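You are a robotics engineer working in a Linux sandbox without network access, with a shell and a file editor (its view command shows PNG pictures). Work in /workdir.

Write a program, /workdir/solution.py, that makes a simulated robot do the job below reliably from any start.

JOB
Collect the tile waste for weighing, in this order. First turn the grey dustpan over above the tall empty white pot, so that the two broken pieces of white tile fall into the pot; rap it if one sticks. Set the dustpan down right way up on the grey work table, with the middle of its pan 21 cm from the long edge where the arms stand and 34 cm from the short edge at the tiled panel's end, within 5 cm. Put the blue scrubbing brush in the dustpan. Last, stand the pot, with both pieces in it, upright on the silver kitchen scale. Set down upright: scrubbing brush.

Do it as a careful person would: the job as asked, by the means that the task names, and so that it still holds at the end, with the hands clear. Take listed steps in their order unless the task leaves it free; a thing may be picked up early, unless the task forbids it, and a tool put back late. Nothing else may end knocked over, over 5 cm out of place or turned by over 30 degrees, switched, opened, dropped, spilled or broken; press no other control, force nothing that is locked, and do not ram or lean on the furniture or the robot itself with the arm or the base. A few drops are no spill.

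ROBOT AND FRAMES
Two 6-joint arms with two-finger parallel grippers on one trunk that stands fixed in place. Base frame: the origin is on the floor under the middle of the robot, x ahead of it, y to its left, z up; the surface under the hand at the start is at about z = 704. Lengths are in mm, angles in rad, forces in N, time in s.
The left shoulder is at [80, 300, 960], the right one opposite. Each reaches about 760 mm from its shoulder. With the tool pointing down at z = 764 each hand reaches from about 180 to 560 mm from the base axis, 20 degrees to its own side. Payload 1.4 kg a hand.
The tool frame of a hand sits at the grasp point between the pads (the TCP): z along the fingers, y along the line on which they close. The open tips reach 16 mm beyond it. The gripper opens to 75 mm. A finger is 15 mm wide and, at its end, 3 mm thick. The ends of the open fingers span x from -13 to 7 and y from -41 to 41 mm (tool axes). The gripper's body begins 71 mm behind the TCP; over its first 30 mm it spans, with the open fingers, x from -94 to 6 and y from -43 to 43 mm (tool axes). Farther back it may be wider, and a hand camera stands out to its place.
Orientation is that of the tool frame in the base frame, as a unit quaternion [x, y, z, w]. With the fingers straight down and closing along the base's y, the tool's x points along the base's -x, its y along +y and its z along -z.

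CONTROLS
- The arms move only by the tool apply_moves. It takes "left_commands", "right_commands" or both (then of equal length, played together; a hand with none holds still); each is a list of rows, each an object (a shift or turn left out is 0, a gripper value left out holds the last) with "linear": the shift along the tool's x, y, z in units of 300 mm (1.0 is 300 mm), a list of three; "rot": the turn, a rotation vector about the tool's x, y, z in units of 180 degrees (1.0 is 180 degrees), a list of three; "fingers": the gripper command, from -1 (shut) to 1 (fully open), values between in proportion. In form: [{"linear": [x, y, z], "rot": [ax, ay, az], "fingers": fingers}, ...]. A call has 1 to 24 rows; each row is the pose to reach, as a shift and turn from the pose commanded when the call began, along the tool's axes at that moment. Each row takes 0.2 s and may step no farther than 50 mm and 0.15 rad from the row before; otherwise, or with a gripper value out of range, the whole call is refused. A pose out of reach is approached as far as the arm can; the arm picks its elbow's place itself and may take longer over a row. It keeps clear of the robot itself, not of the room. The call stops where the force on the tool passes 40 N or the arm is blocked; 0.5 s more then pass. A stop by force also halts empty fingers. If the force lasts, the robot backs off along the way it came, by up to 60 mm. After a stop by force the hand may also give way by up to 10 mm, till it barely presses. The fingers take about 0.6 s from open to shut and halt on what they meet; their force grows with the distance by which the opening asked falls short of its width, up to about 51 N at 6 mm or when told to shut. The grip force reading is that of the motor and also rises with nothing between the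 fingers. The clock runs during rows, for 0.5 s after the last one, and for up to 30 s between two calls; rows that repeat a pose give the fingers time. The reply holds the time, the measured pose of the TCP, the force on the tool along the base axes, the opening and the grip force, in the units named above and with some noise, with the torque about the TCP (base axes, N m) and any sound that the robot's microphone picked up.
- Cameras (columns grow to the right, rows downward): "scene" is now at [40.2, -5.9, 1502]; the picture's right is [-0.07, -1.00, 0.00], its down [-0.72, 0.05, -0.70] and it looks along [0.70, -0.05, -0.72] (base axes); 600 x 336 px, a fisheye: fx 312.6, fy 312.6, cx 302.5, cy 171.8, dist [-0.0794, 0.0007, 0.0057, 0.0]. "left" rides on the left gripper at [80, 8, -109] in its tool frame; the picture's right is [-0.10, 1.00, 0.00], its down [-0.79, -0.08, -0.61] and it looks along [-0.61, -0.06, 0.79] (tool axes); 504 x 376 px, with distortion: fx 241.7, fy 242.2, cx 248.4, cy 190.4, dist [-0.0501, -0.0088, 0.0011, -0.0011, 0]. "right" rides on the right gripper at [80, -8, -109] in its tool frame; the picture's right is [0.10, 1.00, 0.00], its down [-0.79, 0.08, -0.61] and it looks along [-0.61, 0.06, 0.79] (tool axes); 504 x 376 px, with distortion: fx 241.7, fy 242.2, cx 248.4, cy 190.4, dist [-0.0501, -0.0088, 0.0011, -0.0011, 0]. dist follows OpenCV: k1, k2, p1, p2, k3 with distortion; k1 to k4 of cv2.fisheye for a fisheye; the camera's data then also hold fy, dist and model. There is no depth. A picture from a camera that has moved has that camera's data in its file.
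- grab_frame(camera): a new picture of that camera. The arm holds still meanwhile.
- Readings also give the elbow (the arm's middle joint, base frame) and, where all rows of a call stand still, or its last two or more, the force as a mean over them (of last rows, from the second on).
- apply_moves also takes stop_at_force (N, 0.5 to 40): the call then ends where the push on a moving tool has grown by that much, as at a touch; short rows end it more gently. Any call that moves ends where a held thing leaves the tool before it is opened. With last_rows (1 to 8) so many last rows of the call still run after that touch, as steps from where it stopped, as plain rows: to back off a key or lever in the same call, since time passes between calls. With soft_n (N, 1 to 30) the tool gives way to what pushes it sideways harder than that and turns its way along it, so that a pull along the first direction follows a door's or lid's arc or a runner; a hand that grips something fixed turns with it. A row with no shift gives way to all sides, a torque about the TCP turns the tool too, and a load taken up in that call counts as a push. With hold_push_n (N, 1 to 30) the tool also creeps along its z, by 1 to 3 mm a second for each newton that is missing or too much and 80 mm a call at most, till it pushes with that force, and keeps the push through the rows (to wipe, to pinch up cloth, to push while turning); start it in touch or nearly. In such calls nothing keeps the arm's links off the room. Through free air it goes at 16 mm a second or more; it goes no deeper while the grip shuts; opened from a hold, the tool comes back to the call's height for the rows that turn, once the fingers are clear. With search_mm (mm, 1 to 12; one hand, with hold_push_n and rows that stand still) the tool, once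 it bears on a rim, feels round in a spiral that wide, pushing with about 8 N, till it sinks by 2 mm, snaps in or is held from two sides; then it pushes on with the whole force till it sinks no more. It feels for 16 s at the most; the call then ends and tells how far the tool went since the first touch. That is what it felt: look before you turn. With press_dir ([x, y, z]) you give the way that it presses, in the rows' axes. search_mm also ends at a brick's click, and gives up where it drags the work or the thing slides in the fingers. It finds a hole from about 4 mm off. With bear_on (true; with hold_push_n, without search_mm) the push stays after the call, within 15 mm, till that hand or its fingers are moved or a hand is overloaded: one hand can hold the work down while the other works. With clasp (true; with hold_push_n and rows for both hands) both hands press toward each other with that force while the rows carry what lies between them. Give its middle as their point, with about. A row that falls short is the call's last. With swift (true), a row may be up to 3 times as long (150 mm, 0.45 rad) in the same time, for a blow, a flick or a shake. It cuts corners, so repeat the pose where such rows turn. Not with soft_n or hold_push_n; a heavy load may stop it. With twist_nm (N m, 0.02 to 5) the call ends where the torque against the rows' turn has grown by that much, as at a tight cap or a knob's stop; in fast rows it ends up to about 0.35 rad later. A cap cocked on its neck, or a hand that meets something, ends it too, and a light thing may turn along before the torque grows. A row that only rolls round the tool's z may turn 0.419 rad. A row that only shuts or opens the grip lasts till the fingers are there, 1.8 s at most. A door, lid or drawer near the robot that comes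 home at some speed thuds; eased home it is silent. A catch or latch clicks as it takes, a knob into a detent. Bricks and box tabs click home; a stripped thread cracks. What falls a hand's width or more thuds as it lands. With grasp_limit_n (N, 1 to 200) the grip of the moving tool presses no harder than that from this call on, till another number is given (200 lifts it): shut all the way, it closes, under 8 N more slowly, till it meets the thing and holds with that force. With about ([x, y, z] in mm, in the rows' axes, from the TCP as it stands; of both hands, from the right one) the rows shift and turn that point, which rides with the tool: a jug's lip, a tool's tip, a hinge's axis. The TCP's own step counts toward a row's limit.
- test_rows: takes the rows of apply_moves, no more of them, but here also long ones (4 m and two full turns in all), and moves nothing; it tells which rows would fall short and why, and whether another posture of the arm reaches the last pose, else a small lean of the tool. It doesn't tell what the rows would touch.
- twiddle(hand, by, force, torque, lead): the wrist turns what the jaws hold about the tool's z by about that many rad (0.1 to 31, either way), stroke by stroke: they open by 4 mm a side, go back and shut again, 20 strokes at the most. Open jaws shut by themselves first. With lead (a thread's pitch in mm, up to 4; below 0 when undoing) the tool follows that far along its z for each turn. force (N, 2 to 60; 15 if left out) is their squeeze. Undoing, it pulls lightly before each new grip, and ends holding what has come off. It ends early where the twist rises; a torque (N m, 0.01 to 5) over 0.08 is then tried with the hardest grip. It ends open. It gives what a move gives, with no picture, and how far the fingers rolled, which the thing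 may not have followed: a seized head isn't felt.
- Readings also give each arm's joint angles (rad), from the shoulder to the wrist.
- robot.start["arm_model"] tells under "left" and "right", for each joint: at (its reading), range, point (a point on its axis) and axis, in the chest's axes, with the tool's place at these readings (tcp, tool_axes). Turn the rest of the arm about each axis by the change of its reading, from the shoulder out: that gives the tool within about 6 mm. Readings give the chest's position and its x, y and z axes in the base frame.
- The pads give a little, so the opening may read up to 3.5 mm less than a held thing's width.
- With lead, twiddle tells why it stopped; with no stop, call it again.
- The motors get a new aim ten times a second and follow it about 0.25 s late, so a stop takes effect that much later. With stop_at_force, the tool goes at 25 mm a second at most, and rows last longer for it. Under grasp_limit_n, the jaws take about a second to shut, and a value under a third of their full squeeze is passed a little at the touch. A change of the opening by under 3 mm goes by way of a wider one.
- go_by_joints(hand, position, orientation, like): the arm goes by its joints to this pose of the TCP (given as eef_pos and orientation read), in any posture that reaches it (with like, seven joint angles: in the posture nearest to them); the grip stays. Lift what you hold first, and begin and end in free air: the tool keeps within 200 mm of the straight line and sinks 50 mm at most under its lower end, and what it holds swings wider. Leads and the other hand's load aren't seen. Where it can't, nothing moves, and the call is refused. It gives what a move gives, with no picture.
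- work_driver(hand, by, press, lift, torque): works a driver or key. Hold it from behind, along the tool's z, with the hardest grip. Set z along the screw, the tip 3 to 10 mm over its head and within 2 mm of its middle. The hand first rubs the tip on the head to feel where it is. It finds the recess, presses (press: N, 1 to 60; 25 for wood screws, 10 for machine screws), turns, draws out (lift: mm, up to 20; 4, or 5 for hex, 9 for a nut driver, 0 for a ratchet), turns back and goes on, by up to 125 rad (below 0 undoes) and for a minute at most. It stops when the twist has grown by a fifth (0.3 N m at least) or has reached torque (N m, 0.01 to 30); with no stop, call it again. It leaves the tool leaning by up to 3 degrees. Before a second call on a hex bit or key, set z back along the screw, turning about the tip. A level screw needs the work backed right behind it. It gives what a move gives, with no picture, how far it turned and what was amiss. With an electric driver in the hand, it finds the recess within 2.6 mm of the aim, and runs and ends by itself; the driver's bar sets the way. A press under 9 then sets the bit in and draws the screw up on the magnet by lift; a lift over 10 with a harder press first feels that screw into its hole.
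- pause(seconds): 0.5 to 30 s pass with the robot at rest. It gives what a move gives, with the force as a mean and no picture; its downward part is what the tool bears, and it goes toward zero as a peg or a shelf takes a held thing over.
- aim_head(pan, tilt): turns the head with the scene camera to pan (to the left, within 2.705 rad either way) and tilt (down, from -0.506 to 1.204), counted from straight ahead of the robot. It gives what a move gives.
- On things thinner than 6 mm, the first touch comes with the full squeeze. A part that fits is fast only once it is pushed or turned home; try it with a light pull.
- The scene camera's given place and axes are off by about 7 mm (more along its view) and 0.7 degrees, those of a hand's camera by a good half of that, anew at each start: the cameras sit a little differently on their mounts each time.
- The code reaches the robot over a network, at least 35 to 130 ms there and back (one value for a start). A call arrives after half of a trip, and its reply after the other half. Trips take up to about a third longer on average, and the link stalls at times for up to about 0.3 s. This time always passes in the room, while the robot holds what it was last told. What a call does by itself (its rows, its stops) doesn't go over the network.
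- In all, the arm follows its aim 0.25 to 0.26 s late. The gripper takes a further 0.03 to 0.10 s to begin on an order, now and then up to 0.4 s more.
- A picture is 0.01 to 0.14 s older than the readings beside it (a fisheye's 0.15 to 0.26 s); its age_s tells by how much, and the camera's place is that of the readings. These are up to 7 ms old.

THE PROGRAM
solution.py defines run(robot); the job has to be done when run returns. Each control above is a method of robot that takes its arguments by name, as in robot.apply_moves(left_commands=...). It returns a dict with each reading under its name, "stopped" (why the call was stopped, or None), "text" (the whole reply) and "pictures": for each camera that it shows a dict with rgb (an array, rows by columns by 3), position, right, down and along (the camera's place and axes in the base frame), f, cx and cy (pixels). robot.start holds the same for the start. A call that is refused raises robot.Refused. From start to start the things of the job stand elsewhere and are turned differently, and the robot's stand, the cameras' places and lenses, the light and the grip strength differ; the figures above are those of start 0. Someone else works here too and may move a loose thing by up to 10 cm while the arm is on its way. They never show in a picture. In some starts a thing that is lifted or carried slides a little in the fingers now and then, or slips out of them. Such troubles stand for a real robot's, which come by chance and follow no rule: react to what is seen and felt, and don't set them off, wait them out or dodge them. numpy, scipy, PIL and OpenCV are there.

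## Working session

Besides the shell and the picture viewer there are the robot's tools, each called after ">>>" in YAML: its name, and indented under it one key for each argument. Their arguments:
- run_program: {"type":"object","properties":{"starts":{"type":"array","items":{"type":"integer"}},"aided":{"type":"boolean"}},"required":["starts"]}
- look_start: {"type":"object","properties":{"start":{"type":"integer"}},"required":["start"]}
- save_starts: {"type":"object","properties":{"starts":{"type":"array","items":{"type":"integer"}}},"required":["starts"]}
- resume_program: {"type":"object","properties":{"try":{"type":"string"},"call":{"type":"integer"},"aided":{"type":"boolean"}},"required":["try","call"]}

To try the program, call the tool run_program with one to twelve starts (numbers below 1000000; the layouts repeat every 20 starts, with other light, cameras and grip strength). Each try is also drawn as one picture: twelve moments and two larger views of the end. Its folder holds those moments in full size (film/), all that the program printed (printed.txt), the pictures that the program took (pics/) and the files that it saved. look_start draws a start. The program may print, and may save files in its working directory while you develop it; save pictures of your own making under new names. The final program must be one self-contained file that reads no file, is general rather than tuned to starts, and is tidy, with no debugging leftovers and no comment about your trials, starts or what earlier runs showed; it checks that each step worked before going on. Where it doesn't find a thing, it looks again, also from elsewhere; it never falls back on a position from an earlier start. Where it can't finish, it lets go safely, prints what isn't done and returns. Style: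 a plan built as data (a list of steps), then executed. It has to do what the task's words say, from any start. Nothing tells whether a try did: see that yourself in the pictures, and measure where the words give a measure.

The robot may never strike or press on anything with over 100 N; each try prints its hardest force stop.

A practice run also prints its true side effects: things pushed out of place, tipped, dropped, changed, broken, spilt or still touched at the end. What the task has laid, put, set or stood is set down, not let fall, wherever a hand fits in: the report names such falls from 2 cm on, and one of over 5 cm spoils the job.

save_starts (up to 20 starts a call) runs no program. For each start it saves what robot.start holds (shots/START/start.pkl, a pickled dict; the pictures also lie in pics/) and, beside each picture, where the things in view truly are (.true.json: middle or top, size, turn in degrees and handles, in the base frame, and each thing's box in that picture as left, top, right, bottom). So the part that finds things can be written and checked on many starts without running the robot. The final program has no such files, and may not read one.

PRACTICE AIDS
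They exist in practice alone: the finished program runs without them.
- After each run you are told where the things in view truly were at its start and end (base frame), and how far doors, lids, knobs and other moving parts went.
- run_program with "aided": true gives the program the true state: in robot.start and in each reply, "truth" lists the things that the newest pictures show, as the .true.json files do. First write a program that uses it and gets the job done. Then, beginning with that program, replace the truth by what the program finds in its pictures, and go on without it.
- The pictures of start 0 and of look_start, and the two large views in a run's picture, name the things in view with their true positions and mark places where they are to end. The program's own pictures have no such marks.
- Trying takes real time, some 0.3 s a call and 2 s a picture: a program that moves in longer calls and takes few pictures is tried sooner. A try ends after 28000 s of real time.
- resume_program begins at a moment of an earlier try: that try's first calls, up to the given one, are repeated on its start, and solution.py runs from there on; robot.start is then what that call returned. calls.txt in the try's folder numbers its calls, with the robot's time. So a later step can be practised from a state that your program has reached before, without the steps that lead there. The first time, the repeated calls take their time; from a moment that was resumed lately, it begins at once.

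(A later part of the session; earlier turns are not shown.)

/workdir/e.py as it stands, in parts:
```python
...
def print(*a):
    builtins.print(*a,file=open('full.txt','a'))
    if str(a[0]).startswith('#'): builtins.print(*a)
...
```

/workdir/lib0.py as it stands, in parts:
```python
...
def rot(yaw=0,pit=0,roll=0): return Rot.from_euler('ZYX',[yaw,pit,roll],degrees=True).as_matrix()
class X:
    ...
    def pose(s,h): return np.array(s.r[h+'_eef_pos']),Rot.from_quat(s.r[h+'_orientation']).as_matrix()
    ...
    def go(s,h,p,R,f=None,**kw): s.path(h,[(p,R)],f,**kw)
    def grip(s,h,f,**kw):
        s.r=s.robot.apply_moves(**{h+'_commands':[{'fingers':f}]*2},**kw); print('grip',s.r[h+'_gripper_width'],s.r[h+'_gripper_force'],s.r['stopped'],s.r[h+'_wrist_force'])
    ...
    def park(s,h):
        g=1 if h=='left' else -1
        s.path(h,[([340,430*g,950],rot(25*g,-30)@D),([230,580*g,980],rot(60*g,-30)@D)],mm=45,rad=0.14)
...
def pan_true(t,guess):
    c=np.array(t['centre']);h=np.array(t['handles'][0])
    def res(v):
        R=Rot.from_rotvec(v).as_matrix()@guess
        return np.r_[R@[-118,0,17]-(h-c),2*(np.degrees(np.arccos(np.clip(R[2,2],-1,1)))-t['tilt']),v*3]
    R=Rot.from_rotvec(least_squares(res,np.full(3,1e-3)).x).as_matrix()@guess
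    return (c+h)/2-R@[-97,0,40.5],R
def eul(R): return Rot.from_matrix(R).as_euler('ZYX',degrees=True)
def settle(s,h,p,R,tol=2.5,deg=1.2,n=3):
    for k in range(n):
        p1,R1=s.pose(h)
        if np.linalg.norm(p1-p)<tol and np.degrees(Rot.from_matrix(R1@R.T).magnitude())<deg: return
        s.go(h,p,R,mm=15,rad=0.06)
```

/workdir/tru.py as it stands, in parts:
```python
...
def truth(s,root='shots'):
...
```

View /workdir/pics/a.png

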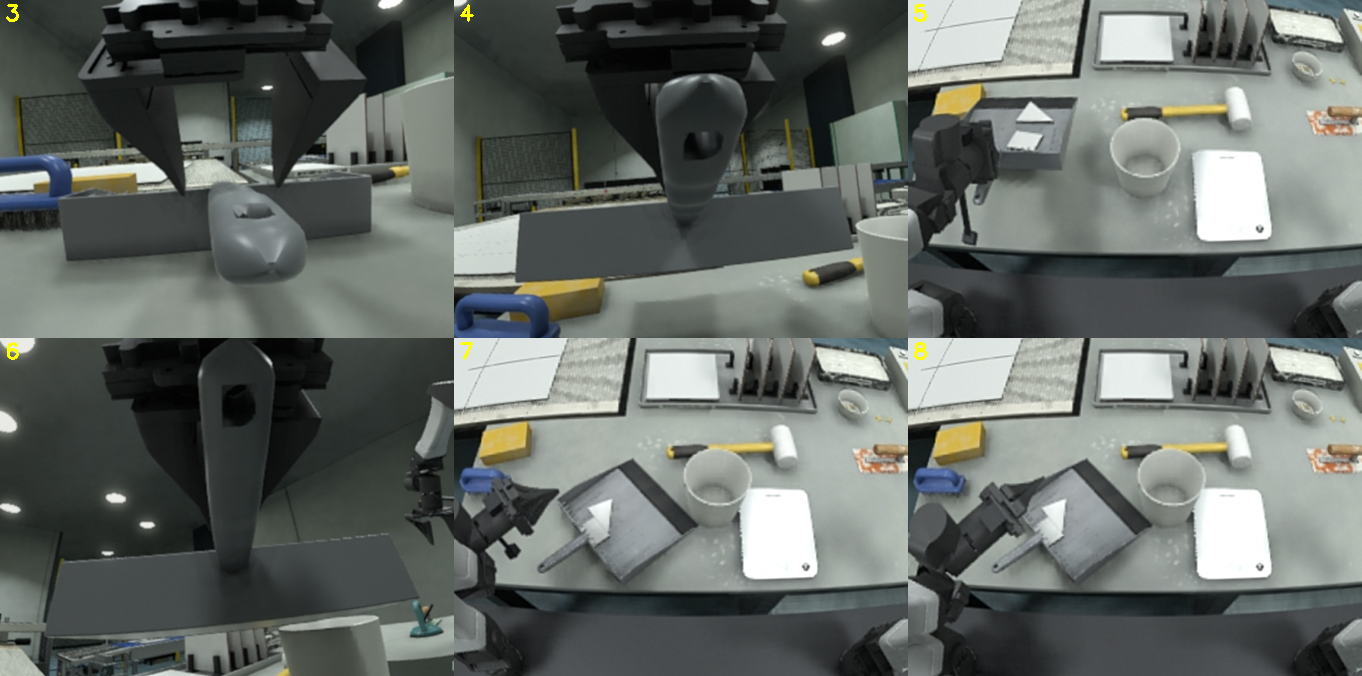

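```bash
cd /workdir && ls && cat lib0.py && cat e.py
```

```text
all_truth.txt
ba1.py
cam.py
e.py
ik2.py
kin.py
lib0.py
mont.py
pics
runs
s2.py
s3.py
s4.py
s5.py
shots
solution.py
start0
tru.py
import numpy as np, pickle
from scipy.spatial.transform import Rotation as Rot, Slerp
np.set_printoptions(precision=1,suppress=True,linewidth=200)
D=np.diag([-1,1,-1.])
def rot(yaw=0,pit=0,roll=0): return Rot.from_euler('ZYX',[yaw,pit,roll],degrees=True).as_matrix()
class X:
    def __init__(s,robot):
        s.robot=robot; s.r=robot.start; s.log=[]; s.truth={}
        if 'left_eef_pos' not in s.r: s.r=robot.pause(seconds=0.5)
        s.note(robot.start)
    def note(s,r):
        t=r.get('truth') or []
        if isinstance(t,dict): t=t['things']
        out={}
        for x in t:
            n=x['name']+(' top' if 'top' in x else '')
            if n=='broken tile piece': n='tri' if x['size'][0]>80 else 'quad'
            out[n]=x
        s.truth.update(out); return out
    def pose(s,h): return np.array(s.r[h+'_eef_pos']),Rot.from_quat(s.r[h+'_orientation']).as_matrix()
    def path(s,h,poses,f=None,mm=30,rad=0.1,**kw):
        p0,R0=s.pose(h); P=[];pa,Ra=p0,R0
        for p,R in poses:
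            p=np.array(p,float); rv=Rot.from_matrix(Ra.T@R).as_rotvec()
            n=int(max(1,np.ceil(np.linalg.norm(p-pa)/mm),np.ceil(np.linalg.norm(rv)/rad)))
            P+=[(pa+(p-pa)*k/n,Ra@Rot.from_rotvec(rv*k/n).as_matrix()) for k in range(1,n+1)]
            pa,Ra=p,R
        for i in range(0,len(P),24):
            rows=[{'linear':list(R0.T@(p-p0)/300),'rot':list(Rot.from_matrix(R0.T@R).as_rotvec()/np.pi)} for p,R in P[i:i+24]]
            if f is not None:
                for r in rows: r['fingers']=f
            s.r=s.robot.apply_moves(**{h+'_commands':rows},**kw)
            if s.r['stopped']: break
            p0,R0=P[i:i+24][-1]
        p1,R1=s.pose(h)
        print(h,'to',pa,'err',p1-pa,np.degrees(Rot.from_matrix(R1@Ra.T).as_rotvec()),s.r['stopped'],'t',s.r['time_s'],'F',s.r[h+'_wrist_force'],s.r[h+'_torque'],'w',s.r[h+'_gripper_width'],[l for l in s.r['text'].split('\n') if 'sound' in l or 'hear' in l or 'short' in l])
    def go(s,h,p,R,f=None,**kw): s.path(h,[(p,R)],f,**kw)
    def grip(s,h,f,**kw):
        s.r=s.robot.apply_moves(**{h+'_commands':[{'fingers':f}]*2},**kw); print('grip',s.r[h+'_gripper_width'],s.r[h+'_gripper_force'],s.r['stopped'],s.r[h+'_wrist_force'])
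    def pic(s,c,show=()):
        r=s.robot.grab_frame(camera=c); t=s.note(r); s.log.append(dict(cam=c,pic=r['pictures'][c],truth=t,r={k:v for k,v in s.r.items() if k not in('pictures','truth')}))
        pickle.dump(s.log,open('log.pkl','wb'))
        if show: print('   ',c,'|'.join(f"{n} {t[n].get('centre',t[n].get('top'))} y{t[n].get('yaw')} t{t[n].get('tilt')} {t[n].get('handles','')}" for n in show if n in t))
        return t
    def park(s,h):
        g=1 if h=='left' else -1
        s.path(h,[([340,430*g,950],rot(25*g,-30)@D),([230,580*g,980],rot(60*g,-30)@D)],mm=45,rad=0.14)
def ik(side,p,R):
    W=p+R@np.array([-43.5,0,-166.6])-np.array([60,300*side,960.])
    yaw=np.arctan2(W[...,1],W[...,0]); c,s=np.cos(yaw),np.sin(yaw); o=0*c
    e=np.stack([c,s,o],-1); n=np.stack([-s,c,o],-1); up=np.array([0,0,1.])
    z=R[...,2]; b=np.arcsin(np.clip((z*n).sum(-1),-1,1)); a=np.arctan2((z*e).sum(-1),z[...,2])%(2*np.pi)
    r=np.hypot(W[...,0],W[...,1])-20-74*np.sin(a); h=W[...,2]-74*np.cos(a)
    ce=(r*r+h*h-264**2-252.2**2)/(2*264*252.2); el=np.arccos(np.clip(ce,-1,1))
    q2=np.arctan2(r,h)-np.arctan2(252.2*np.sin(el),264+252.2*np.cos(el)); q3=el+0.24; q4=a-q2-q3
    x0=e*np.cos(a)[...,None]-up*np.sin(a)[...,None]
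    q6=np.arctan2((np.cross(x0,R[...,0])*z).sum(-1),(x0*R[...,0]).sum(-1))
    q=np.stack([yaw,q2,q3,q4,b,q6],-1)
    lo=np.array([-2.58,-1.536,0.24,-1.536,-1.536,-2.059]);hi=np.array([2.58,2.059,3.054,1.536,1.536,2.059])
    m=np.minimum(q-lo,hi-q).min(-1)
    return q,np.where(ce>1,1-ce,m)
from scipy.optimize import least_squares
def pan_true(t,guess):
    c=np.array(t['centre']);h=np.array(t['handles'][0])
    def res(v):
        R=Rot.from_rotvec(v).as_matrix()@guess
        return np.r_[R@[-118,0,17]-(h-c),2*(np.degrees(np.arccos(np.clip(R[2,2],-1,1)))-t['tilt']),v*3]
    R=Rot.from_rotvec(least_squares(res,np.full(3,1e-3)).x).as_matrix()@guess
    return (c+h)/2-R@[-97,0,40.5],R
def eul(R): return Rot.from_matrix(R).as_euler('ZYX',degrees=True)
def settle(s,h,p,R,tol=2.5,deg=1.2,n=3):
    for k in range(n):
        p1,R1=s.pose(h)
        if np.linalg.norm(p1-p)<tol and np.degrees(Rot.from_matrix(R1@R.T).magnitude())<deg: return
        s.go(h,p,R,mm=15,rad=0.06)
import builtins
def print(*a):
    builtins.print(*a,file=open('full.txt','a'))
    if str(a[0]).startswith('#'): builtins.print(*a)
def run(robot):
    s=X(robot); S=('dustpan','tri','quad','mixing pot','scrubbing brush','kitchen scale')
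    def pic(c,tag):
        t=s.pic(c,S); s.log[-1]['tag']=tag; return t
    last={}
    def watch(tag):
        for n in ('dustpan','mixing pot','scrubbing brush','kitchen scale','rubber mallet','tiling sponge'):
            if n in s.truth:
                c=np.array(s.truth[n]['centre'])
                if n in last and np.linalg.norm(c-last[n])>8 and n!=held[0]: print('# MOVED',tag,n,c-last[n],s.truth[n].get('yaw'))
                last[n]=c
    held=[None]
    s.r=robot.aim_head(pan=0,tilt=1.1); s.park('right'); s.park('left'); pic('scene','survey'); watch('survey')
    strip=np.array(s.truth['work table front strip top']['top'])
    def pan():
        o,Rp=pan_true(s.truth['dustpan'],rot(s.truth['dustpan']['yaw'])); o[2]=704
        return o,rot(s.truth['dustpan']['yaw'])
    G=np.array([-105,0,51.])
    for k in range(3):
        o,Rp=pan()
        s.go('left',o+Rp@(G+[-30,0,100]),Rp@rot(0,-15)@D,0.6,mm=45,rad=0.14); pic('left','pan_hover'); watch('pan hover')
        if np.linalg.norm(pan()[0]-o)>8: continue
        s.go('left',o+Rp@(G+[-10,0,45]),Rp@rot(0,-45)@D); pic('left','pan_pre'); watch('pan pre')
        if np.linalg.norm(pan()[0]-o)<8: break
    Rg=Rp@rot(0,-45)@D
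    s.go('left',o+Rp@G,Rg,mm=15); settle(s,'left',o+Rp@G,Rg); pic('left','pan_at'); watch('pan at')
    s.grip('left',-1); held[0]='dustpan'
    p,R=s.pose('left'); pg=p
    s.go('left',p+Rp@[15,0,60],Rp@rot(0,-14)@Rp.T@R,mm=10)
    s.go('left',p+[0,0,160],Rp@rot(0,-8)@Rp.T@R,mm=25); pic('left','pan_lift'); pic('scene','pan_lift'); watch('lift')
    def inhand(tag):
        p1,R1=s.pose('left'); o1,Rq=pan_true(s.truth['dustpan'],R1@RG[0].T)
        print('# inhand' if abs(eul(Rq.T@R1@D)[1]+46)>4 or abs((Rq.T@(p1-o1))[0]+105)>9 else '',tag,eul(Rq.T@R1@D),Rq.T@(p1-o1),s.r['left_gripper_width'])
        RG[0]=Rq.T@R1
        return Rq.T@(p1-o1),Rq.T@R1
    RG=[rot(0,-45)@D]
    G,Rg=inhand('lift')
    P=np.array([118,-118,12.])
    keys=[(-8,0,55),(-3,30,45),(5,65,35),(15,72,15),(22,75,5),(28,77,0),(35,80,-3),(40,95,5),(45,110,10),(48,128,15)]
    def poses(y):
        pot=np.array(s.truth['mixing pot']['centre']); pot[2]=834
        return [(pot+[0,0,h]+rot(y,th,ph)@(G-P),rot(y,th,ph)@Rg) for th,ph,h in keys]
    pot=s.truth['mixing pot']['centre']
    az=np.degrees(np.arctan2(pot[1]-300,pot[0]-60))
    y=az+max(np.arange(-60,10,2),key=lambda y:min(ik(1,p,R)[1] for p,R in poses(az+y)))
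    print('yaw',y-az,min(ik(1,p,R)[1] for p,R in poses(y)))
    for k in range(len(keys)):
        p,R=poses(y)[k]
        s.go('left',p,R,rad=0.1 if k<1 else 0.06 if k<3 else 0.03)
        if k in (0,2):
            pic('left',f'pour{k}'); watch('pour'); G,Rg=inhand(k); settle(s,'left',*poses(y)[k],tol=5,deg=2,n=2)
        if k in (0,1,2): pic('scene',f'spour{k}')
        if k in (6,): pic('left',f'pour{k}')
    s.path('left',[(p+[0,0,35],R) for p,R in poses(y)[::-1][1:]],mm=40,rad=0.13); pic('scene','after_pour'); watch('after pour')
    print('pot',s.truth['mixing pot']['centre'],'tri',s.truth['tri']['centre'],'quad',s.truth['quad']['centre'])
    goal=strip+[65,270,0]
    s.go('left',goal+G+[0,0,150],Rg,mm=40); s.go('left',goal+G+[0,0,25],Rg,mm=20); pic('left','pan_down'); G,Rg=inhand('down')
    s.go('left',goal+G+[-8,0,-18],rot(0,3)@Rg,mm=10); settle(s,'left',goal+G,Rg,n=2)
    s.grip('left',0.3); p,R=s.pose('left'); s.go('left',p+[-10,0,50],R,mm=20); pic('left','pan_placed'); watch('x'); held[0]=None
    print('pan placed',s.truth['dustpan']['centre'],s.truth['dustpan']['yaw'],goal)
    def brush():
        b=s.truth['scrubbing brush']; c=np.array(b['handles'][0])+[0,0,2]
        opts=[(rot(b['yaw']+f,a)@D,a) for f in (0,180) for a in (0,-10,-20,10)]
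        R,a=max(opts,key=lambda o:min(0.25,ik(1,c,o[0])[1],ik(1,c+[0,0,70],o[0])[1])-abs(o[1])*0.002)
        return c,R,a
    p,R=s.pose('left'); s.go('left',p+[0,0,80],rot(0,-20)@D,0.8,mm=40)
    for k in range(3):
        c,R,a=brush(); s.go('left',c+[0,0,75],R,mm=40,rad=0.14); pic('left','brush_hover'); watch('brush hover')
        if np.linalg.norm(brush()[0]-c)<8: break
    s.go('left',c+[0,0,30],R,mm=20); pic('left','brush_pre'); watch('brush pre')
    s.go('left',c,R,mm=15); settle(s,'left',c,R); pic('left','brush_at'); watch('brush at'); s.grip('left',-1); held[0]='scrubbing brush'
    s.go('left',c+[0,0,75],R,mm=15); pic('left','brush_lift')
    def bh(tag):
        p,R=s.pose('left'); b=s.truth['scrubbing brush']; print('# brush' if b['tilt']>4 or s.r['left_gripper_width']<15 else 'brush',tag,R.T@(np.array(b['handles'][0])-p),b['tilt'],s.r['left_gripper_width'])
    bh('lift')
    o,Rp=pan(); t=o+[0,0,83]; R2=Rp@rot(-90,a)@D
    s.path('left',[(c+[0,0,75],R),((c+t)/2+[-30,0,75],rot(eul(R@D)[0]/2-45,a)@D),(t+[0,0,65],R2)],mm=30,rad=0.12); pic('left','brush_over'); bh('over'); watch('brush over')
    s.go('left',t+[0,0,-8],R2,mm=12); s.grip('left',0.6); s.go('left',t+[0,0,70],R2,mm=20); pic('left','brush_placed'); watch('x'); held[0]=None
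    s.go('left',[400,350,930],rot(0,-25)@D,mm=45,rad=0.14); s.park('left'); pic('scene','brush_done'); watch('brush done')
    def potg():
        c=np.array(s.truth['mixing pot']['centre']); c[2]=822
        az=np.degrees(np.arctan2(c[1]+300,c[0]-60)); y=az-8
        return c+rot(y)@[0,-64,0],y
    for k in range(3):
        c,y=potg(); R=rot(y,-20)@D
        s.go('right',c+rot(y)@[0,30,110],rot(y,-12)@D,0.5,mm=45,rad=0.14); pic('right','pot_hover'); watch('pot hover')
        if np.linalg.norm(potg()[0]-c)>8: continue
        s.go('right',c+[0,0,50],R,mm=25); pic('right','pot_pre'); watch('pot pre')
        if np.linalg.norm(potg()[0]-c)<8: break
    s.go('right',c,R,mm=15); settle(s,'right',c,R); pic('right','pot_at'); watch('pot at'); s.grip('right',-1); held[0]='mixing pot'
    s.go('right',c+[0,0,55],R,mm=12); settle(s,'right',c+[0,0,50],R,n=1); pic('right','pot_lift')
    def ph(tag):
        p,R=s.pose('right'); b=s.truth['mixing pot']; print('# pot' if b['tilt']>7 or s.r['right_gripper_width']<1.5 else 'pot',tag,R.T@(np.array(b['centre'])-p),b['tilt'],s.r['right_gripper_width'])
    ph('lift')
    t=np.array(s.truth['kitchen scale pan top']['top'])+[0,0,118]; y2=np.degrees(np.arctan2(t[1]+300,t[0]-60))-8
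    t=t+rot(y2)@[0,-64,0]; R2=rot(y2,-20)@D
    s.go('right',t+[0,0,32],R2,mm=25); pic('right','pot_over'); ph('over'); pic('scene','pot_over'); watch('pot over')
    s.go('right',t+[0,0,-12],R2,mm=10); settle(s,'right',t,R2,n=1); s.grip('right',0.3); p,R=s.pose('right'); s.go('right',p+[0,0,70],R,mm=20); pic('right','pot_placed')
    s.park('right'); pic('scene','end')
    pickle.dump(s.log,open('log.pkl','wb'))
    print('end',[(n,s.truth[n]['centre'],s.truth[n]['tilt']) for n in S],s.truth['kitchen scale pan top']['top'])
```

```bash
cd /workdir && cat cam.py ik2.py tru.py mont.py && ls runs && cat shots/0/pics/*scene*.true.json | head -c 3000
```

```text
import numpy as np, cv2
from scipy.spatial.transform import Rotation as Rot
class Cam:
    def __init__(s,p):
        s.rgb=p['rgb']; s.pos=np.array(p['position'],float)
        s.R=Rot.from_matrix(np.array([p['right'],p['down'],p['along']]).T).as_matrix()
        s.f=np.array([p['f'],p.get('fy',p['f'])]); s.c=np.array([p['cx'],p['cy']]); s.d=np.array(p['dist'],float); s.fish=p['model']=='fisheye'
    def project(s,P,pos=None,R=None):
        q=(np.asarray(P,float)-(s.pos if pos is None else pos))@(s.R if R is None else R)
        x,y,z=q[...,0],q[...,1],q[...,2]; k=s.d
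        if s.fish:
            r=np.hypot(x,y)+1e-9; t=np.arctan2(r,z); t2=t*t
            g=t*(1+t2*(k[0]+t2*(k[1]+t2*(k[2]+t2*k[3]))))/r
            u,v=x*g,y*g
        else:
            z=np.maximum(z,1e-3); x=x/z;y=y/z; r2=np.minimum(x*x+y*y,3.0)
            g=1+r2*(k[0]+r2*(k[1]+r2*k[4]))
            u=x*g+2*k[2]*x*y+k[3]*(r2+2*x*x); v=y*g+k[2]*(r2+2*y*y)+2*k[3]*x*y
        return np.stack([u,v],-1)*s.f+s.c
    def ray(s,uv):
        uv=np.asarray(uv,float); K=np.array([[s.f[0],0,s.c[0]],[0,s.f[1],s.c[1]],[0,0,1]])
        a=uv.reshape(-1,1,2)
        n=(cv2.fisheye.undistortPoints(a,K,s.d) if s.fish else cv2.undistortPoints(a,K,s.d)).reshape(-1,2)
        d=np.c_[n,np.ones(len(n))]@s.R.T
        return (d/np.linalg.norm(d,axis=1)[:,None]).reshape(uv.shape[:-1]+(3,))
    def at_z(s,uv,z):
        d=s.ray(uv); return s.pos+d*((z-s.pos[2])/d[...,2])[...,None]
import numpy as np
from scipy.spatial.transform import Rotation as Rot
D=np.diag([-1,1,-1.])
def rot(yaw=0,pit=0,roll=0):
    a=np.stack(np.broadcast_arrays(yaw,pit,roll),-1).astype(float)
    return Rot.from_euler('ZYX',a.reshape(-1,3),degrees=True).as_matrix().reshape(a.shape[:-1]+(3,3))
def ik(side,p,R):
    W=p+R@np.array([-43.5,0,-166.6])-np.array([60,300*side,960.])
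    yaw=np.arctan2(W[...,1],W[...,0]); c,s=np.cos(yaw),np.sin(yaw); o=0*c
    e=np.stack([c,s,o],-1); n=np.stack([-s,c,o],-1); up=np.array([0,0,1.])
    z=R[...,2]; b=np.arcsin(np.clip((z*n).sum(-1),-1,1)); a=np.arctan2((z*e).sum(-1),z[...,2])%(2*np.pi)
    r=np.hypot(W[...,0],W[...,1])-20-74*np.sin(a); h=W[...,2]-74*np.cos(a)
    ce=(r*r+h*h-264**2-252.2**2)/(2*264*252.2); el=np.arccos(np.clip(ce,-1,1))
    q2=np.arctan2(r,h)-np.arctan2(252.2*np.sin(el),264+252.2*np.cos(el)); q3=el+0.24; q4=a-q2-q3
    x0=e*np.cos(a)[...,None]-up*np.sin(a)[...,None]
    q6=np.arctan2((np.cross(x0,R[...,0])*z).sum(-1),(x0*R[...,0]).sum(-1))
    q=np.stack([yaw,q2,q3,q4,b,q6],-1)
    lo=np.array([-2.58,-1.536,0.24,-1.536,-1.536,-2.059]);hi=np.array([2.58,2.059,3.054,1.536,1.536,2.059])
    m=np.minimum(q-lo,hi-q).min(-1)
    return q,np.where(ce>1,1-ce,m)
import json,pickle
def truth(s,root='shots'):
    out={}
    for c in ['scene','left','right']:
        d=json.load(open(f'{root}/{s}/pics/000_{c}.true.json'))
        for t in d['things']:
            n=t['name']
            if 'top' in t: n+=' top'
            out.setdefault(n,t)
    return out
def start(s,root='shots'): return pickle.load(open(f'{root}/{s}/start.pkl','rb'))
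import sys,pickle,cv2,numpy as np
def mont(run,idx,cols=3,scale=1.0,out='pics/a.png'):
    L=pickle.load(open(f'{run}/log.pkl','rb')); ims=[]
    for i in idx:
        e=L[i]; im=e['pic']['rgb'][:,:,::-1]
        if e['cam']!='scene': im=im[::-1,::-1]
        else: im=cv2.resize(im[30:300,120:482],(504,376),interpolation=cv2.INTER_CUBIC)
        im=cv2.resize(np.ascontiguousarray(im),None,fx=scale,fy=scale,interpolation=cv2.INTER_CUBIC); cv2.putText(im,str(i),(5,20),0,.7,(0,255,255),2); ims.append(im)
    while len(ims)%cols: ims.append(ims[0]*0)
    cv2.imwrite(out,np.vstack([np.hstack(ims[i:i+cols]) for i in range(0,len(ims),cols)]))
if __name__=='__main__':
    mont(sys.argv[1],eval(sys.argv[2]),int(sys.argv[3]) if len(sys.argv)>3 else 3,float(sys.argv[4]) if len(sys.argv)>4 else 1.0)
002_start3
003_start0
004_start0
005_start0
006_start0
007_start0
007_start3
008_start0
009_start1
009_start13
009_start14
009_start19
009_start2
009_start3
009_start5
009_start8
{"time_s": 0.0, "things": [{"name": "dustpan", "centre": [442.0, 205.0, 736.0], "size": [343.0, 245.0, 64.0], "yaw": 0.0, "tilt": 0, "foot_top_z": [704.0, 768.0], "handles": [[324.0, 205.0, 753.0]], "box": [172, 218, 266, 322]}, {"name": "mixing pot", "centre": [442.0, -35.0, 769.0], "size": [136.0, 133.0, 130.0], "yaw": -3.0, "tilt": 0, "foot_top_z": [704.0, 834.0], "box": [276, 222, 330, 283]}, {"name": "broken tile piece", "centre": [550.0, 162.0, 714.0], "size": [85.0, 60.0, 8.0], "yaw": -90.0, "tilt": 4, "foot_top_z": [708.0, 720.0], "box": [222, 228, 251, 248]}, {"name": "broken tile piece", "centre": [462.0, 170.0, 711.0], "size": [70.0, 55.0, 8.0], "yaw": -90.0, "tilt": 0, "foot_top_z": [707.0, 715.0], "box": [220, 254, 245, 271]}, {"name": "work table front strip", "top": [380.0, -20.0, 704.0], "size":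 [1160.0, 250.0], "yaw": -90.0}, {"name": "scrubbing brush", "centre": [342.0, 474.0, 746.0], "size": [163.0, 63.0, 84.0], "yaw": -160.0, "tilt": 0, "foot_top_z": [704.0, 788.0], "handles": [[351.0, 477.0, 779.0]], "box": [120, 263, 150, 318]}, {"name": "dustpan", "top": [480.0, 205.0, 709.0], "size": [143.0, 202.0], "yaw": 0.0}, {"name": "kitchen scale pan", "top": [398.0, -265.0, 722.0], "size": [146.0, 140.0], "yaw": -90.0}, {"name": "kitchen scale", "centre": [380.0, -265.0, 713.0], "size": [170.0, 220.0, 18.0], "yaw": -90.0, "tilt": 0, "foot_top_z": [704.0, 722.0], "box": [349, 239, 426, 315]}, {"name": "kitchen scale tare button", "centre": [294.0, -320.0, 723.0], "handles": [[294.0, -320.0, 725.0]], "moves": "slides", "axis": [0.0, 0.0, -1.0], "now": -0.0, "shut_open": [0.0, 2.0]}, {"name": "rubber mallet", "centre": [600.0, -175.0, 733.0], "size": [319.0, 101.0, 58.0], "yaw": -87.0, "tilt": 0, "foot_top_z": [704.0, 762.0], "handles": [[595.0, -75.0, 719.0]], "box": [294, 192, 393, 227]}, {"name": "tiling sponge", "centre": [630.0, 475.0, 727.0], "corners": [[680.0, 418.0, 742.0], [657.0, 545.0, 742.0], [580.0, 532.0, 711.0], [603.0, 405.0, 742.0]], "top_z": 749.0, "box": [130, 203, 147, 235]}, {"name": "notched spreader", "centre": [600.0, -574.0, 739.0], "size": [207.0, 80.0, 70.0], "yaw": -86.0, "tilt": 0, "foot_top_z": [704.0, 774.0], "box": [434, 193, 475, 219]}, {"name": "suction lifter", "centre": [380.0, -690.0, 760.0], "size": [118.0, 104.0, 112.0], "yaw": -90.0, "tilt": 0, "foot_top_z": [704.0, 816.0]}]}
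```

View /workdir/start0/pics/000_scene.png

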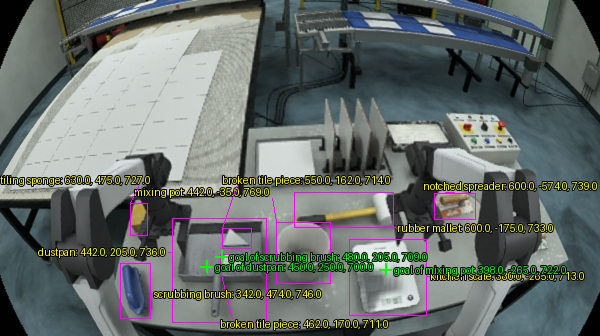

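```bash
cd /workdir && python3 -c "
import pickle
L=pickle.load(open('runs/009_start5/log.pkl','rb'))
for i,e in enumerate(L): print(i,e['cam'],e.get('tag'))
" | tr '\n' ';' ; python3 mont.py runs/009_start5 "[0,1,2,3,4,5]" 3 1.0
```

```text
0 scene survey;1 left pan_hover;2 left pan_pre;3 left pan_at;4 left pan_lift;5 scene pan_lift;6 left pour0;7 scene spour0;8 scene spour1;9 left pour2;10 scene spour2;11 left pour6;12 scene after_pour;13 left pan_down;14 left pan_placed;15 left brush_hover;16 left brush_pre;17 left brush_at;18 left brush_lift;19 left brush_over;20 left brush_placed;21 scene brush_done;22 right pot_hover;23 right pot_pre;24 right pot_at;25 right pot_lift;26 right pot_over;27 scene pot_over;28 right pot_placed;29 scene end;
```

View /workdir/pics/a.png

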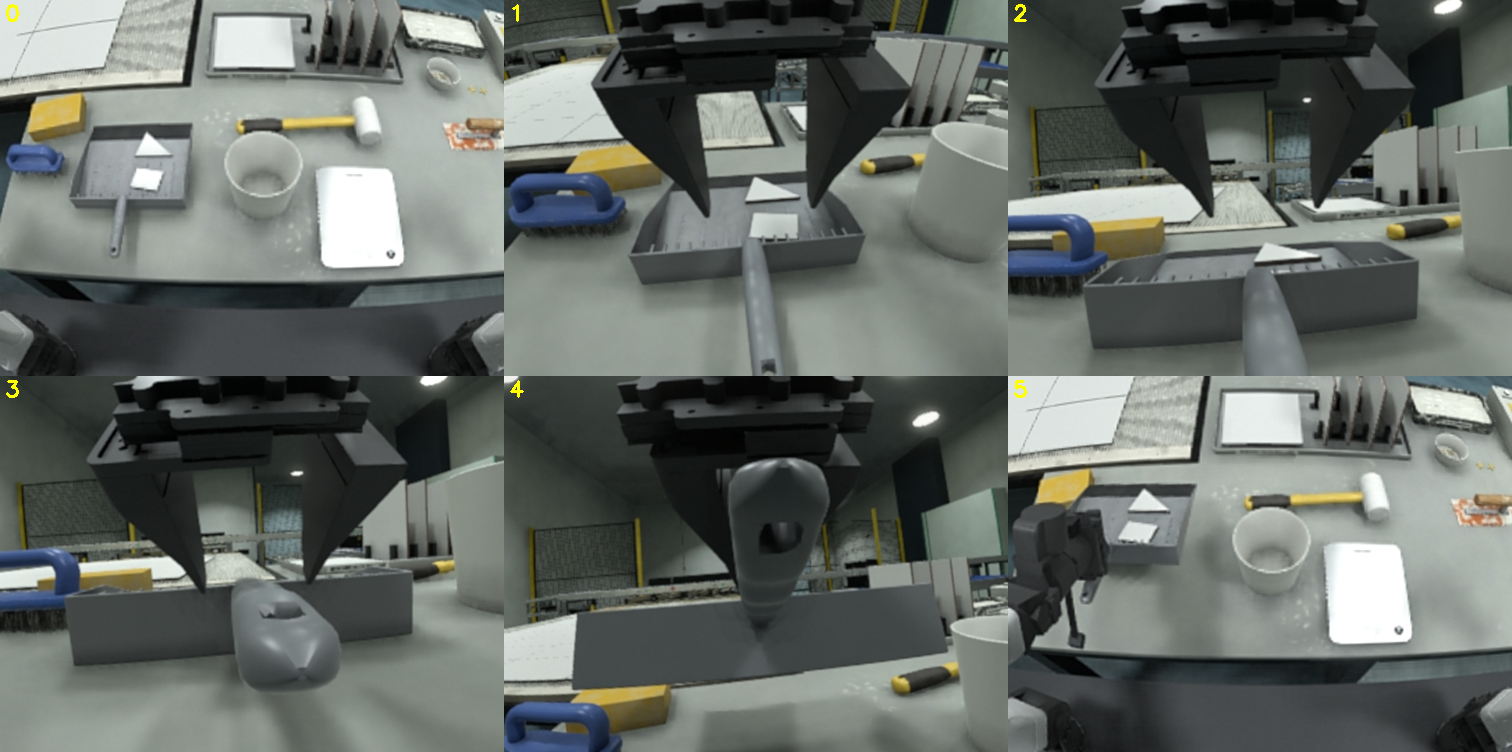

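```bash
cd /workdir && cat > e2.py <<'EOF'
import builtins
def print(*a):
    builtins.print(*a,file=open('full.txt','a'))
    if str(a[0]).startswith('#'): builtins.print(*a)
def run(robot):
    s=X(robot); S=('dustpan',)
    def pic(c,tag):
        t=s.pic(c,S); s.log[-1]['tag']=tag; return t
    s.r=robot.aim_head(pan=0,tilt=1.1); s.park('right'); s.park('left'); pic('scene','survey')
    def pan():
        o,Rp=pan_true(s.truth['dustpan'],rot(s.truth['dustpan']['yaw'])); o[2]=704
        return o,rot(s.truth['dustpan']['yaw'])
    for G,a,f in [((-105,0,51),-45,.6),((-102,0,46),-45,.6),((-105,0,48),-30,.6),((-105,0,46),-15,.6),((-35,121,28),-30,0.),((-35,121,22),-30,0.),((-35,121,28),0,0.)]:
        G=np.array(G,float); o,Rp=pan(); Rg=Rp@rot(0,a)@D
        s.go('left',o+Rp@(G+[-10,0,70]),Rg,f,mm=45,rad=0.14)
        s.go('left',o+Rp@G,Rg,mm=15); settle(s,'left',o+Rp@G,Rg); pic('left','at')
        s.grip('left',-1,grasp_limit_n=200); w=s.r['left_gripper_width']
        p,R=s.pose('left')
        s.go('left',p+[10,0,70],(rot(0,-10) if G[1]==0 else rot(0,0,-8))@R,mm=10); 
        out=[]
        for F in (200,40,32,25,18,12):
            if F<200: s.grip('left',-1,grasp_limit_n=F)
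            s.r=robot.pause(seconds=2); pic('left','hold')
            p1,R1=s.pose('left'); t=s.truth['dustpan']; o1,Rq=pan_true(t,R1@Rg.T@Rp)
            e=eul(Rq.T@R1@D); out.append(f"{s.r['left_gripper_force']:.0f}N t{t['tilt']} z{t['foot_top_z'][0]-704:.0f} ({e[1]:.0f},{e[2]:.0f})")
            if t['foot_top_z'][0]<706: break
        print('#',G,a,w,' | '.join(out))
        s.go('left',p+[0,0,-10],R,mm=10); s.grip('left',f,grasp_limit_n=200); p1,R1=s.pose('left'); s.go('left',p1+[-10,0,70],R1,mm=20); pic('left','after')
EOF
cat lib0.py e2.py > solution.py
```

```text
(no output)
```

>>> run_program:
  starts: [0]
  aided: true

```text
start 0: the program ran to its end; ended at 181 s after 147 calls; force stops 0; side effects: none; picture: runs/010_start0/film.png
truly, at the start (base frame, mm): dustpan middle [442.0, 205.0, 736.0], turned 0.0 degrees; mixing pot middle [442.0, -35.0, 769.0], turned -3.0 degrees; broken tile piece middle [550.0, 162.0, 714.0], turned -90.0 degrees; broken tile piece middle [462.0, 170.0, 711.0], turned -90.0 degrees; work table front strip top [380.0, -20.0, 704.0], turned -90.0 degrees; scrubbing brush middle [342.0, 474.0, 746.0], turned -160.0 degrees; dustpan top [480.0, 205.0, 709.0], turned 0.0 degrees; kitchen scale pan top [398.0, -265.0, 722.0], turned -90.0 degrees; kitchen scale middle [380.0, -265.0, 713.0], turned -90.0 degrees; kitchen scale tare button middle [294.0, -320.0, 723.0], slid to -0.0 (shut 0.0, open 2.0); rubber mallet middle [600.0, -175.0, 733.0], turned -87.0 degrees; tiling sponge middle [630.0, 475.0, 727.0]; notched spreader middle [600.0, -574.0, 739.0], turned -86.0 degrees; suction lifter middle [380.0, -690.0, 760.0], turned -90.0 degrees
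truly, at the end (base frame, mm): dustpan middle [556.0, 179.0, 736.0], turned 3.0 degrees; mixing pot middle [442.0, -35.0, 769.0], turned -3.0 degrees; broken tile piece middle [665.0, 143.0, 714.0], turned -87.0 degrees; broken tile piece middle [579.0, 145.0, 711.0], turned -86.0 degrees; work table front strip top [380.0, -20.0, 704.0], turned -90.0 degrees; scrubbing brush middle [342.0, 474.0, 746.0], turned -160.0 degrees; dustpan top [594.0, 181.0, 709.0], turned 3.0 degrees; kitchen scale pan top [398.0, -265.0, 722.0], turned -90.0 degrees; tiling sponge middle [630.0, 475.0, 727.0]; lifter lever middle [359.0, -690.0, 766.0], turned to 48.0 degrees (shut 48.0, open 0.0); suction lifter middle [380.0, -690.0, 760.0], turned -90.0 degrees; grout float middle [380.0, -870.0, 739.0], turned -98.0 degrees; front right corner tile middle [902.0, 541.0, 712.0], turned -90.0 degrees
truly, parts that move: kitchen scale tare button slides from 0 (shut) to 2 (open) mm: -0 at the start, -0 to -0 on the way, -0 at the end; lifter lever turns from 48 (shut) to 0 (open) degrees: 48 at the start, 48 to 48 on the way, 48 at the end
# [-105.    0.   51.] -45 22.2 51N t5 z33 (-47,-4) | 51N t5 z33 (-47,-4) | 31N t11 z0 (-59,-6)
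# [-102.    0.   46.] -45 21.7 50N t4 z32 (-46,-3) | 50N t4 z32 (-46,-3) | 31N t5 z21 (-53,-3) | 26N t10 z0 (-58,-4)
# [-105.    0.   48.] -30 22.0 51N t4 z34 (-32,-3) | 51N t4 z34 (-32,-3) | 31N t10 z0 (-44,-1)
# [-105.    0.   46.] -15 21.9 50N t4 z37 (-16,-1) | 51N t4 z37 (-16,-1) | 31N t11 z0 (-31,-1)
# [-35. 121.  28.] -30 2.6 51N t6 z23 (-31,-3) | 52N t6 z24 (-30,-2) | 30N t6 z24 (-31,-3) | 26N t6 z24 (-30,-2) | 21N t5 z24 (-30,-6) | 12N t5 z25 (-30,-6)
# [-35. 121.  22.] -30 2.8 51N t6 z19 (-30,-2) | 51N t6 z19 (-30,-3) | 31N t6 z20 (-30,-2) | 26N t6 z20 (-30,-2) | 21N t5 z21 (-30,-5) | 12N t5 z21 (-30,-4)
# [-35. 121.  28.] 0 2.6 50N t1 z0 (1,-1)
```

```bash
cd /workdir && cat > s6.py <<'EOF'
from tru import *; from ik2 import *
np.set_printoptions(precision=2,suppress=True,linewidth=200)
T=[truth(s) for s in range(20)]
def bd(b,p):
    a=np.radians(b['yaw']); u=np.array([np.cos(a),np.sin(a)]); c=np.array(b['centre'][:2])
    t=np.clip((p-c)@u,-50,50); return np.linalg.norm(p-c-t[:,None]*u,axis=1).min()-32
for s,t in enumerate(T):
    pan=np.array(t['dustpan top']['top'][:2]); goal=np.array(t['work table front strip top']['top'][:2])+[70,270]; pot=np.array(t['mixing pot']['centre'][:2])
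    line=np.c_[np.linspace(-170,10,30),np.full(30,122)]; wall=np.c_[np.linspace(-80,133,30),np.full(30,122)]
    b=t['scrubbing brush']; sp=t.get('tiling sponge')
    print(s,'pan',pan,'goal',goal,'pot',pot,'brush',b['centre'][:2],b['yaw'],'d hand %.0f %.0f wall %.0f %.0f'%(bd(b,pan+line),bd(b,goal+line),bd(b,pan+wall),bd(b,goal+wall)),'potgap %.0f %.0f'%(pan[1]-122-pot[1]-67,goal[1]-122-pot[1]-67),'sponge',sp and sp['centre'][:2],'scale',t['kitchen scale pan top']['top'][:2])
EOF
python3 s6.py
```

```text
0 pan [480. 205.] goal [450. 250.] pot [442. -35.] brush [342.0, 474.0] -160.0 d hand 99 53 wall 126 73 potgap 51 96 sponge [630.0, 475.0] scale [398.0, -265.0]
1 pan [580.  70.] goal [550. 200.] pot [ 516. -196.] brush [520.0, 443.0] 116.0 d hand 174 44 wall 174 44 potgap 77 207 sponge [730.0, 425.0] scale [498.0, -400.0]
2 pan [480. 148.] goal [450. 200.] pot [ 438. -151.] brush [320.0, 444.0] -31.0 d hand 116 64 wall 121 65 potgap 110 162 sponge [630.0, 425.0] scale [398.0, -322.0]
3 pan [580.  15.] goal [550. 150.] pot [ 500. -222.] brush [478.0, 392.0] -26.0 d hand 201 66 wall 201 66 potgap 48 183 sponge [730.0, 375.0] scale [498.0, -455.0]
4 pan [514. 150.] goal [450. 250.] pot [442. -82.] brush [354.0, 495.0] 179.0 d hand 190 90 wall 192 90 potgap 43 143 sponge [630.0, 475.0] scale [432.0, -320.0]
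5 pan [480. 256.] goal [450. 250.] pot [429. -19.] brush [503.0, 505.0] 85.0 d hand 46 60 wall 45 51 potgap 86 80 sponge [630.0, 475.0] scale [398.0, -214.0]
6 pan [580. 197.] goal [550. 200.] pot [498. -72.] brush [509.0, 456.0] 118.0 d hand 61 58 wall 61 58 potgap 80 83 sponge [730.0, 425.0] scale [498.0, -273.0]
7 pan [513. 100.] goal [450. 200.] pot [ 436. -132.] brush [329.0, 386.0] -167.0 d hand 131 21 wall 152 40 potgap 43 143 sponge [630.0, 425.0] scale [431.0, -370.0]
8 pan [545.  50.] goal [550. 150.] pot [ 448. -222.] brush [554.0, 377.0] 155.0 d hand 157 61 wall 152 52 potgap 83 183 sponge [730.0, 375.0] scale [463.0, -420.0]
9 pan [565. 100.] goal [500. 200.] pot [ 522. -185.] brush [413.0, 446.0] 59.0 d hand 149 49 wall 174 56 potgap 96 196 sponge [680.0, 425.0] scale [483.0, -370.0]
10 pan [530.  84.] goal [500. 150.] pot [ 493. -184.] brush [445.0, 402.0] -156.0 d hand 144 78 wall 151 80 potgap 79 145 sponge [680.0, 375.0] scale [448.0, -386.0]
11 pan [530. 197.] goal [500. 250.] pot [478. -55.] brush [388.0, 485.0] 135.0 d hand 99 46 wall 101 46 potgap 63 116 sponge [680.0, 475.0] scale [448.0, -273.0]
12 pan [560. 100.] goal [500. 200.] pot [ 507. -147.] brush [489.0, 437.0] 166.0 d hand 171 75 wall 171 71 potgap 58 158 sponge [680.0, 425.0] scale [478.0, -370.0]
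13 pan [572. 100.] goal [500. 200.] pot [ 526. -195.] brush [534.0, 446.0] 87.0 d hand 142 45 wall 142 42 potgap 106 206 sponge [680.0, 425.0] scale [490.0, -370.0]
14 pan [580. 235.] goal [550. 250.] pot [497. -44.] brush [456.0, 507.0] 4.0 d hand 115 100 wall 121 104 potgap 90 105 sponge [730.0, 475.0] scale [498.0, -235.0]
15 pan [530. 197.] goal [500. 200.] pot [482. -44.] brush [367.0, 441.0] -143.0 d hand 66 57 wall 115 95 potgap 52 55 sponge [680.0, 425.0] scale [448.0, -273.0]
16 pan [580. 100.] goal [500. 200.] pot [ 504. -151.] brush [345.0, 441.0] 109.0 d hand 147 40 wall 189 61 potgap 62 162 sponge [680.0, 425.0] scale [498.0, -370.0]
17 pan [530. 136.] goal [500. 200.] pot [ 488. -117.] brush [492.0, 430.0] 168.0 d hand 130 70 wall 130 66 potgap 64 128 sponge [680.0, 425.0] scale [448.0, -334.0]
18 pan [480.  86.] goal [450. 150.] pot [ 397. -187.] brush [455.0, 410.0] 18.0 d hand 155 91 wall 155 91 potgap 84 148 sponge [630.0, 375.0] scale [398.0, -384.0]
19 pan [448. 100.] goal [450. 200.] pot [ 400. -128.] brush [326.0, 437.0] -144.0 d hand 154 54 wall 171 87 potgap 39 139 sponge [630.0, 425.0] scale [366.0, -370.0]
```

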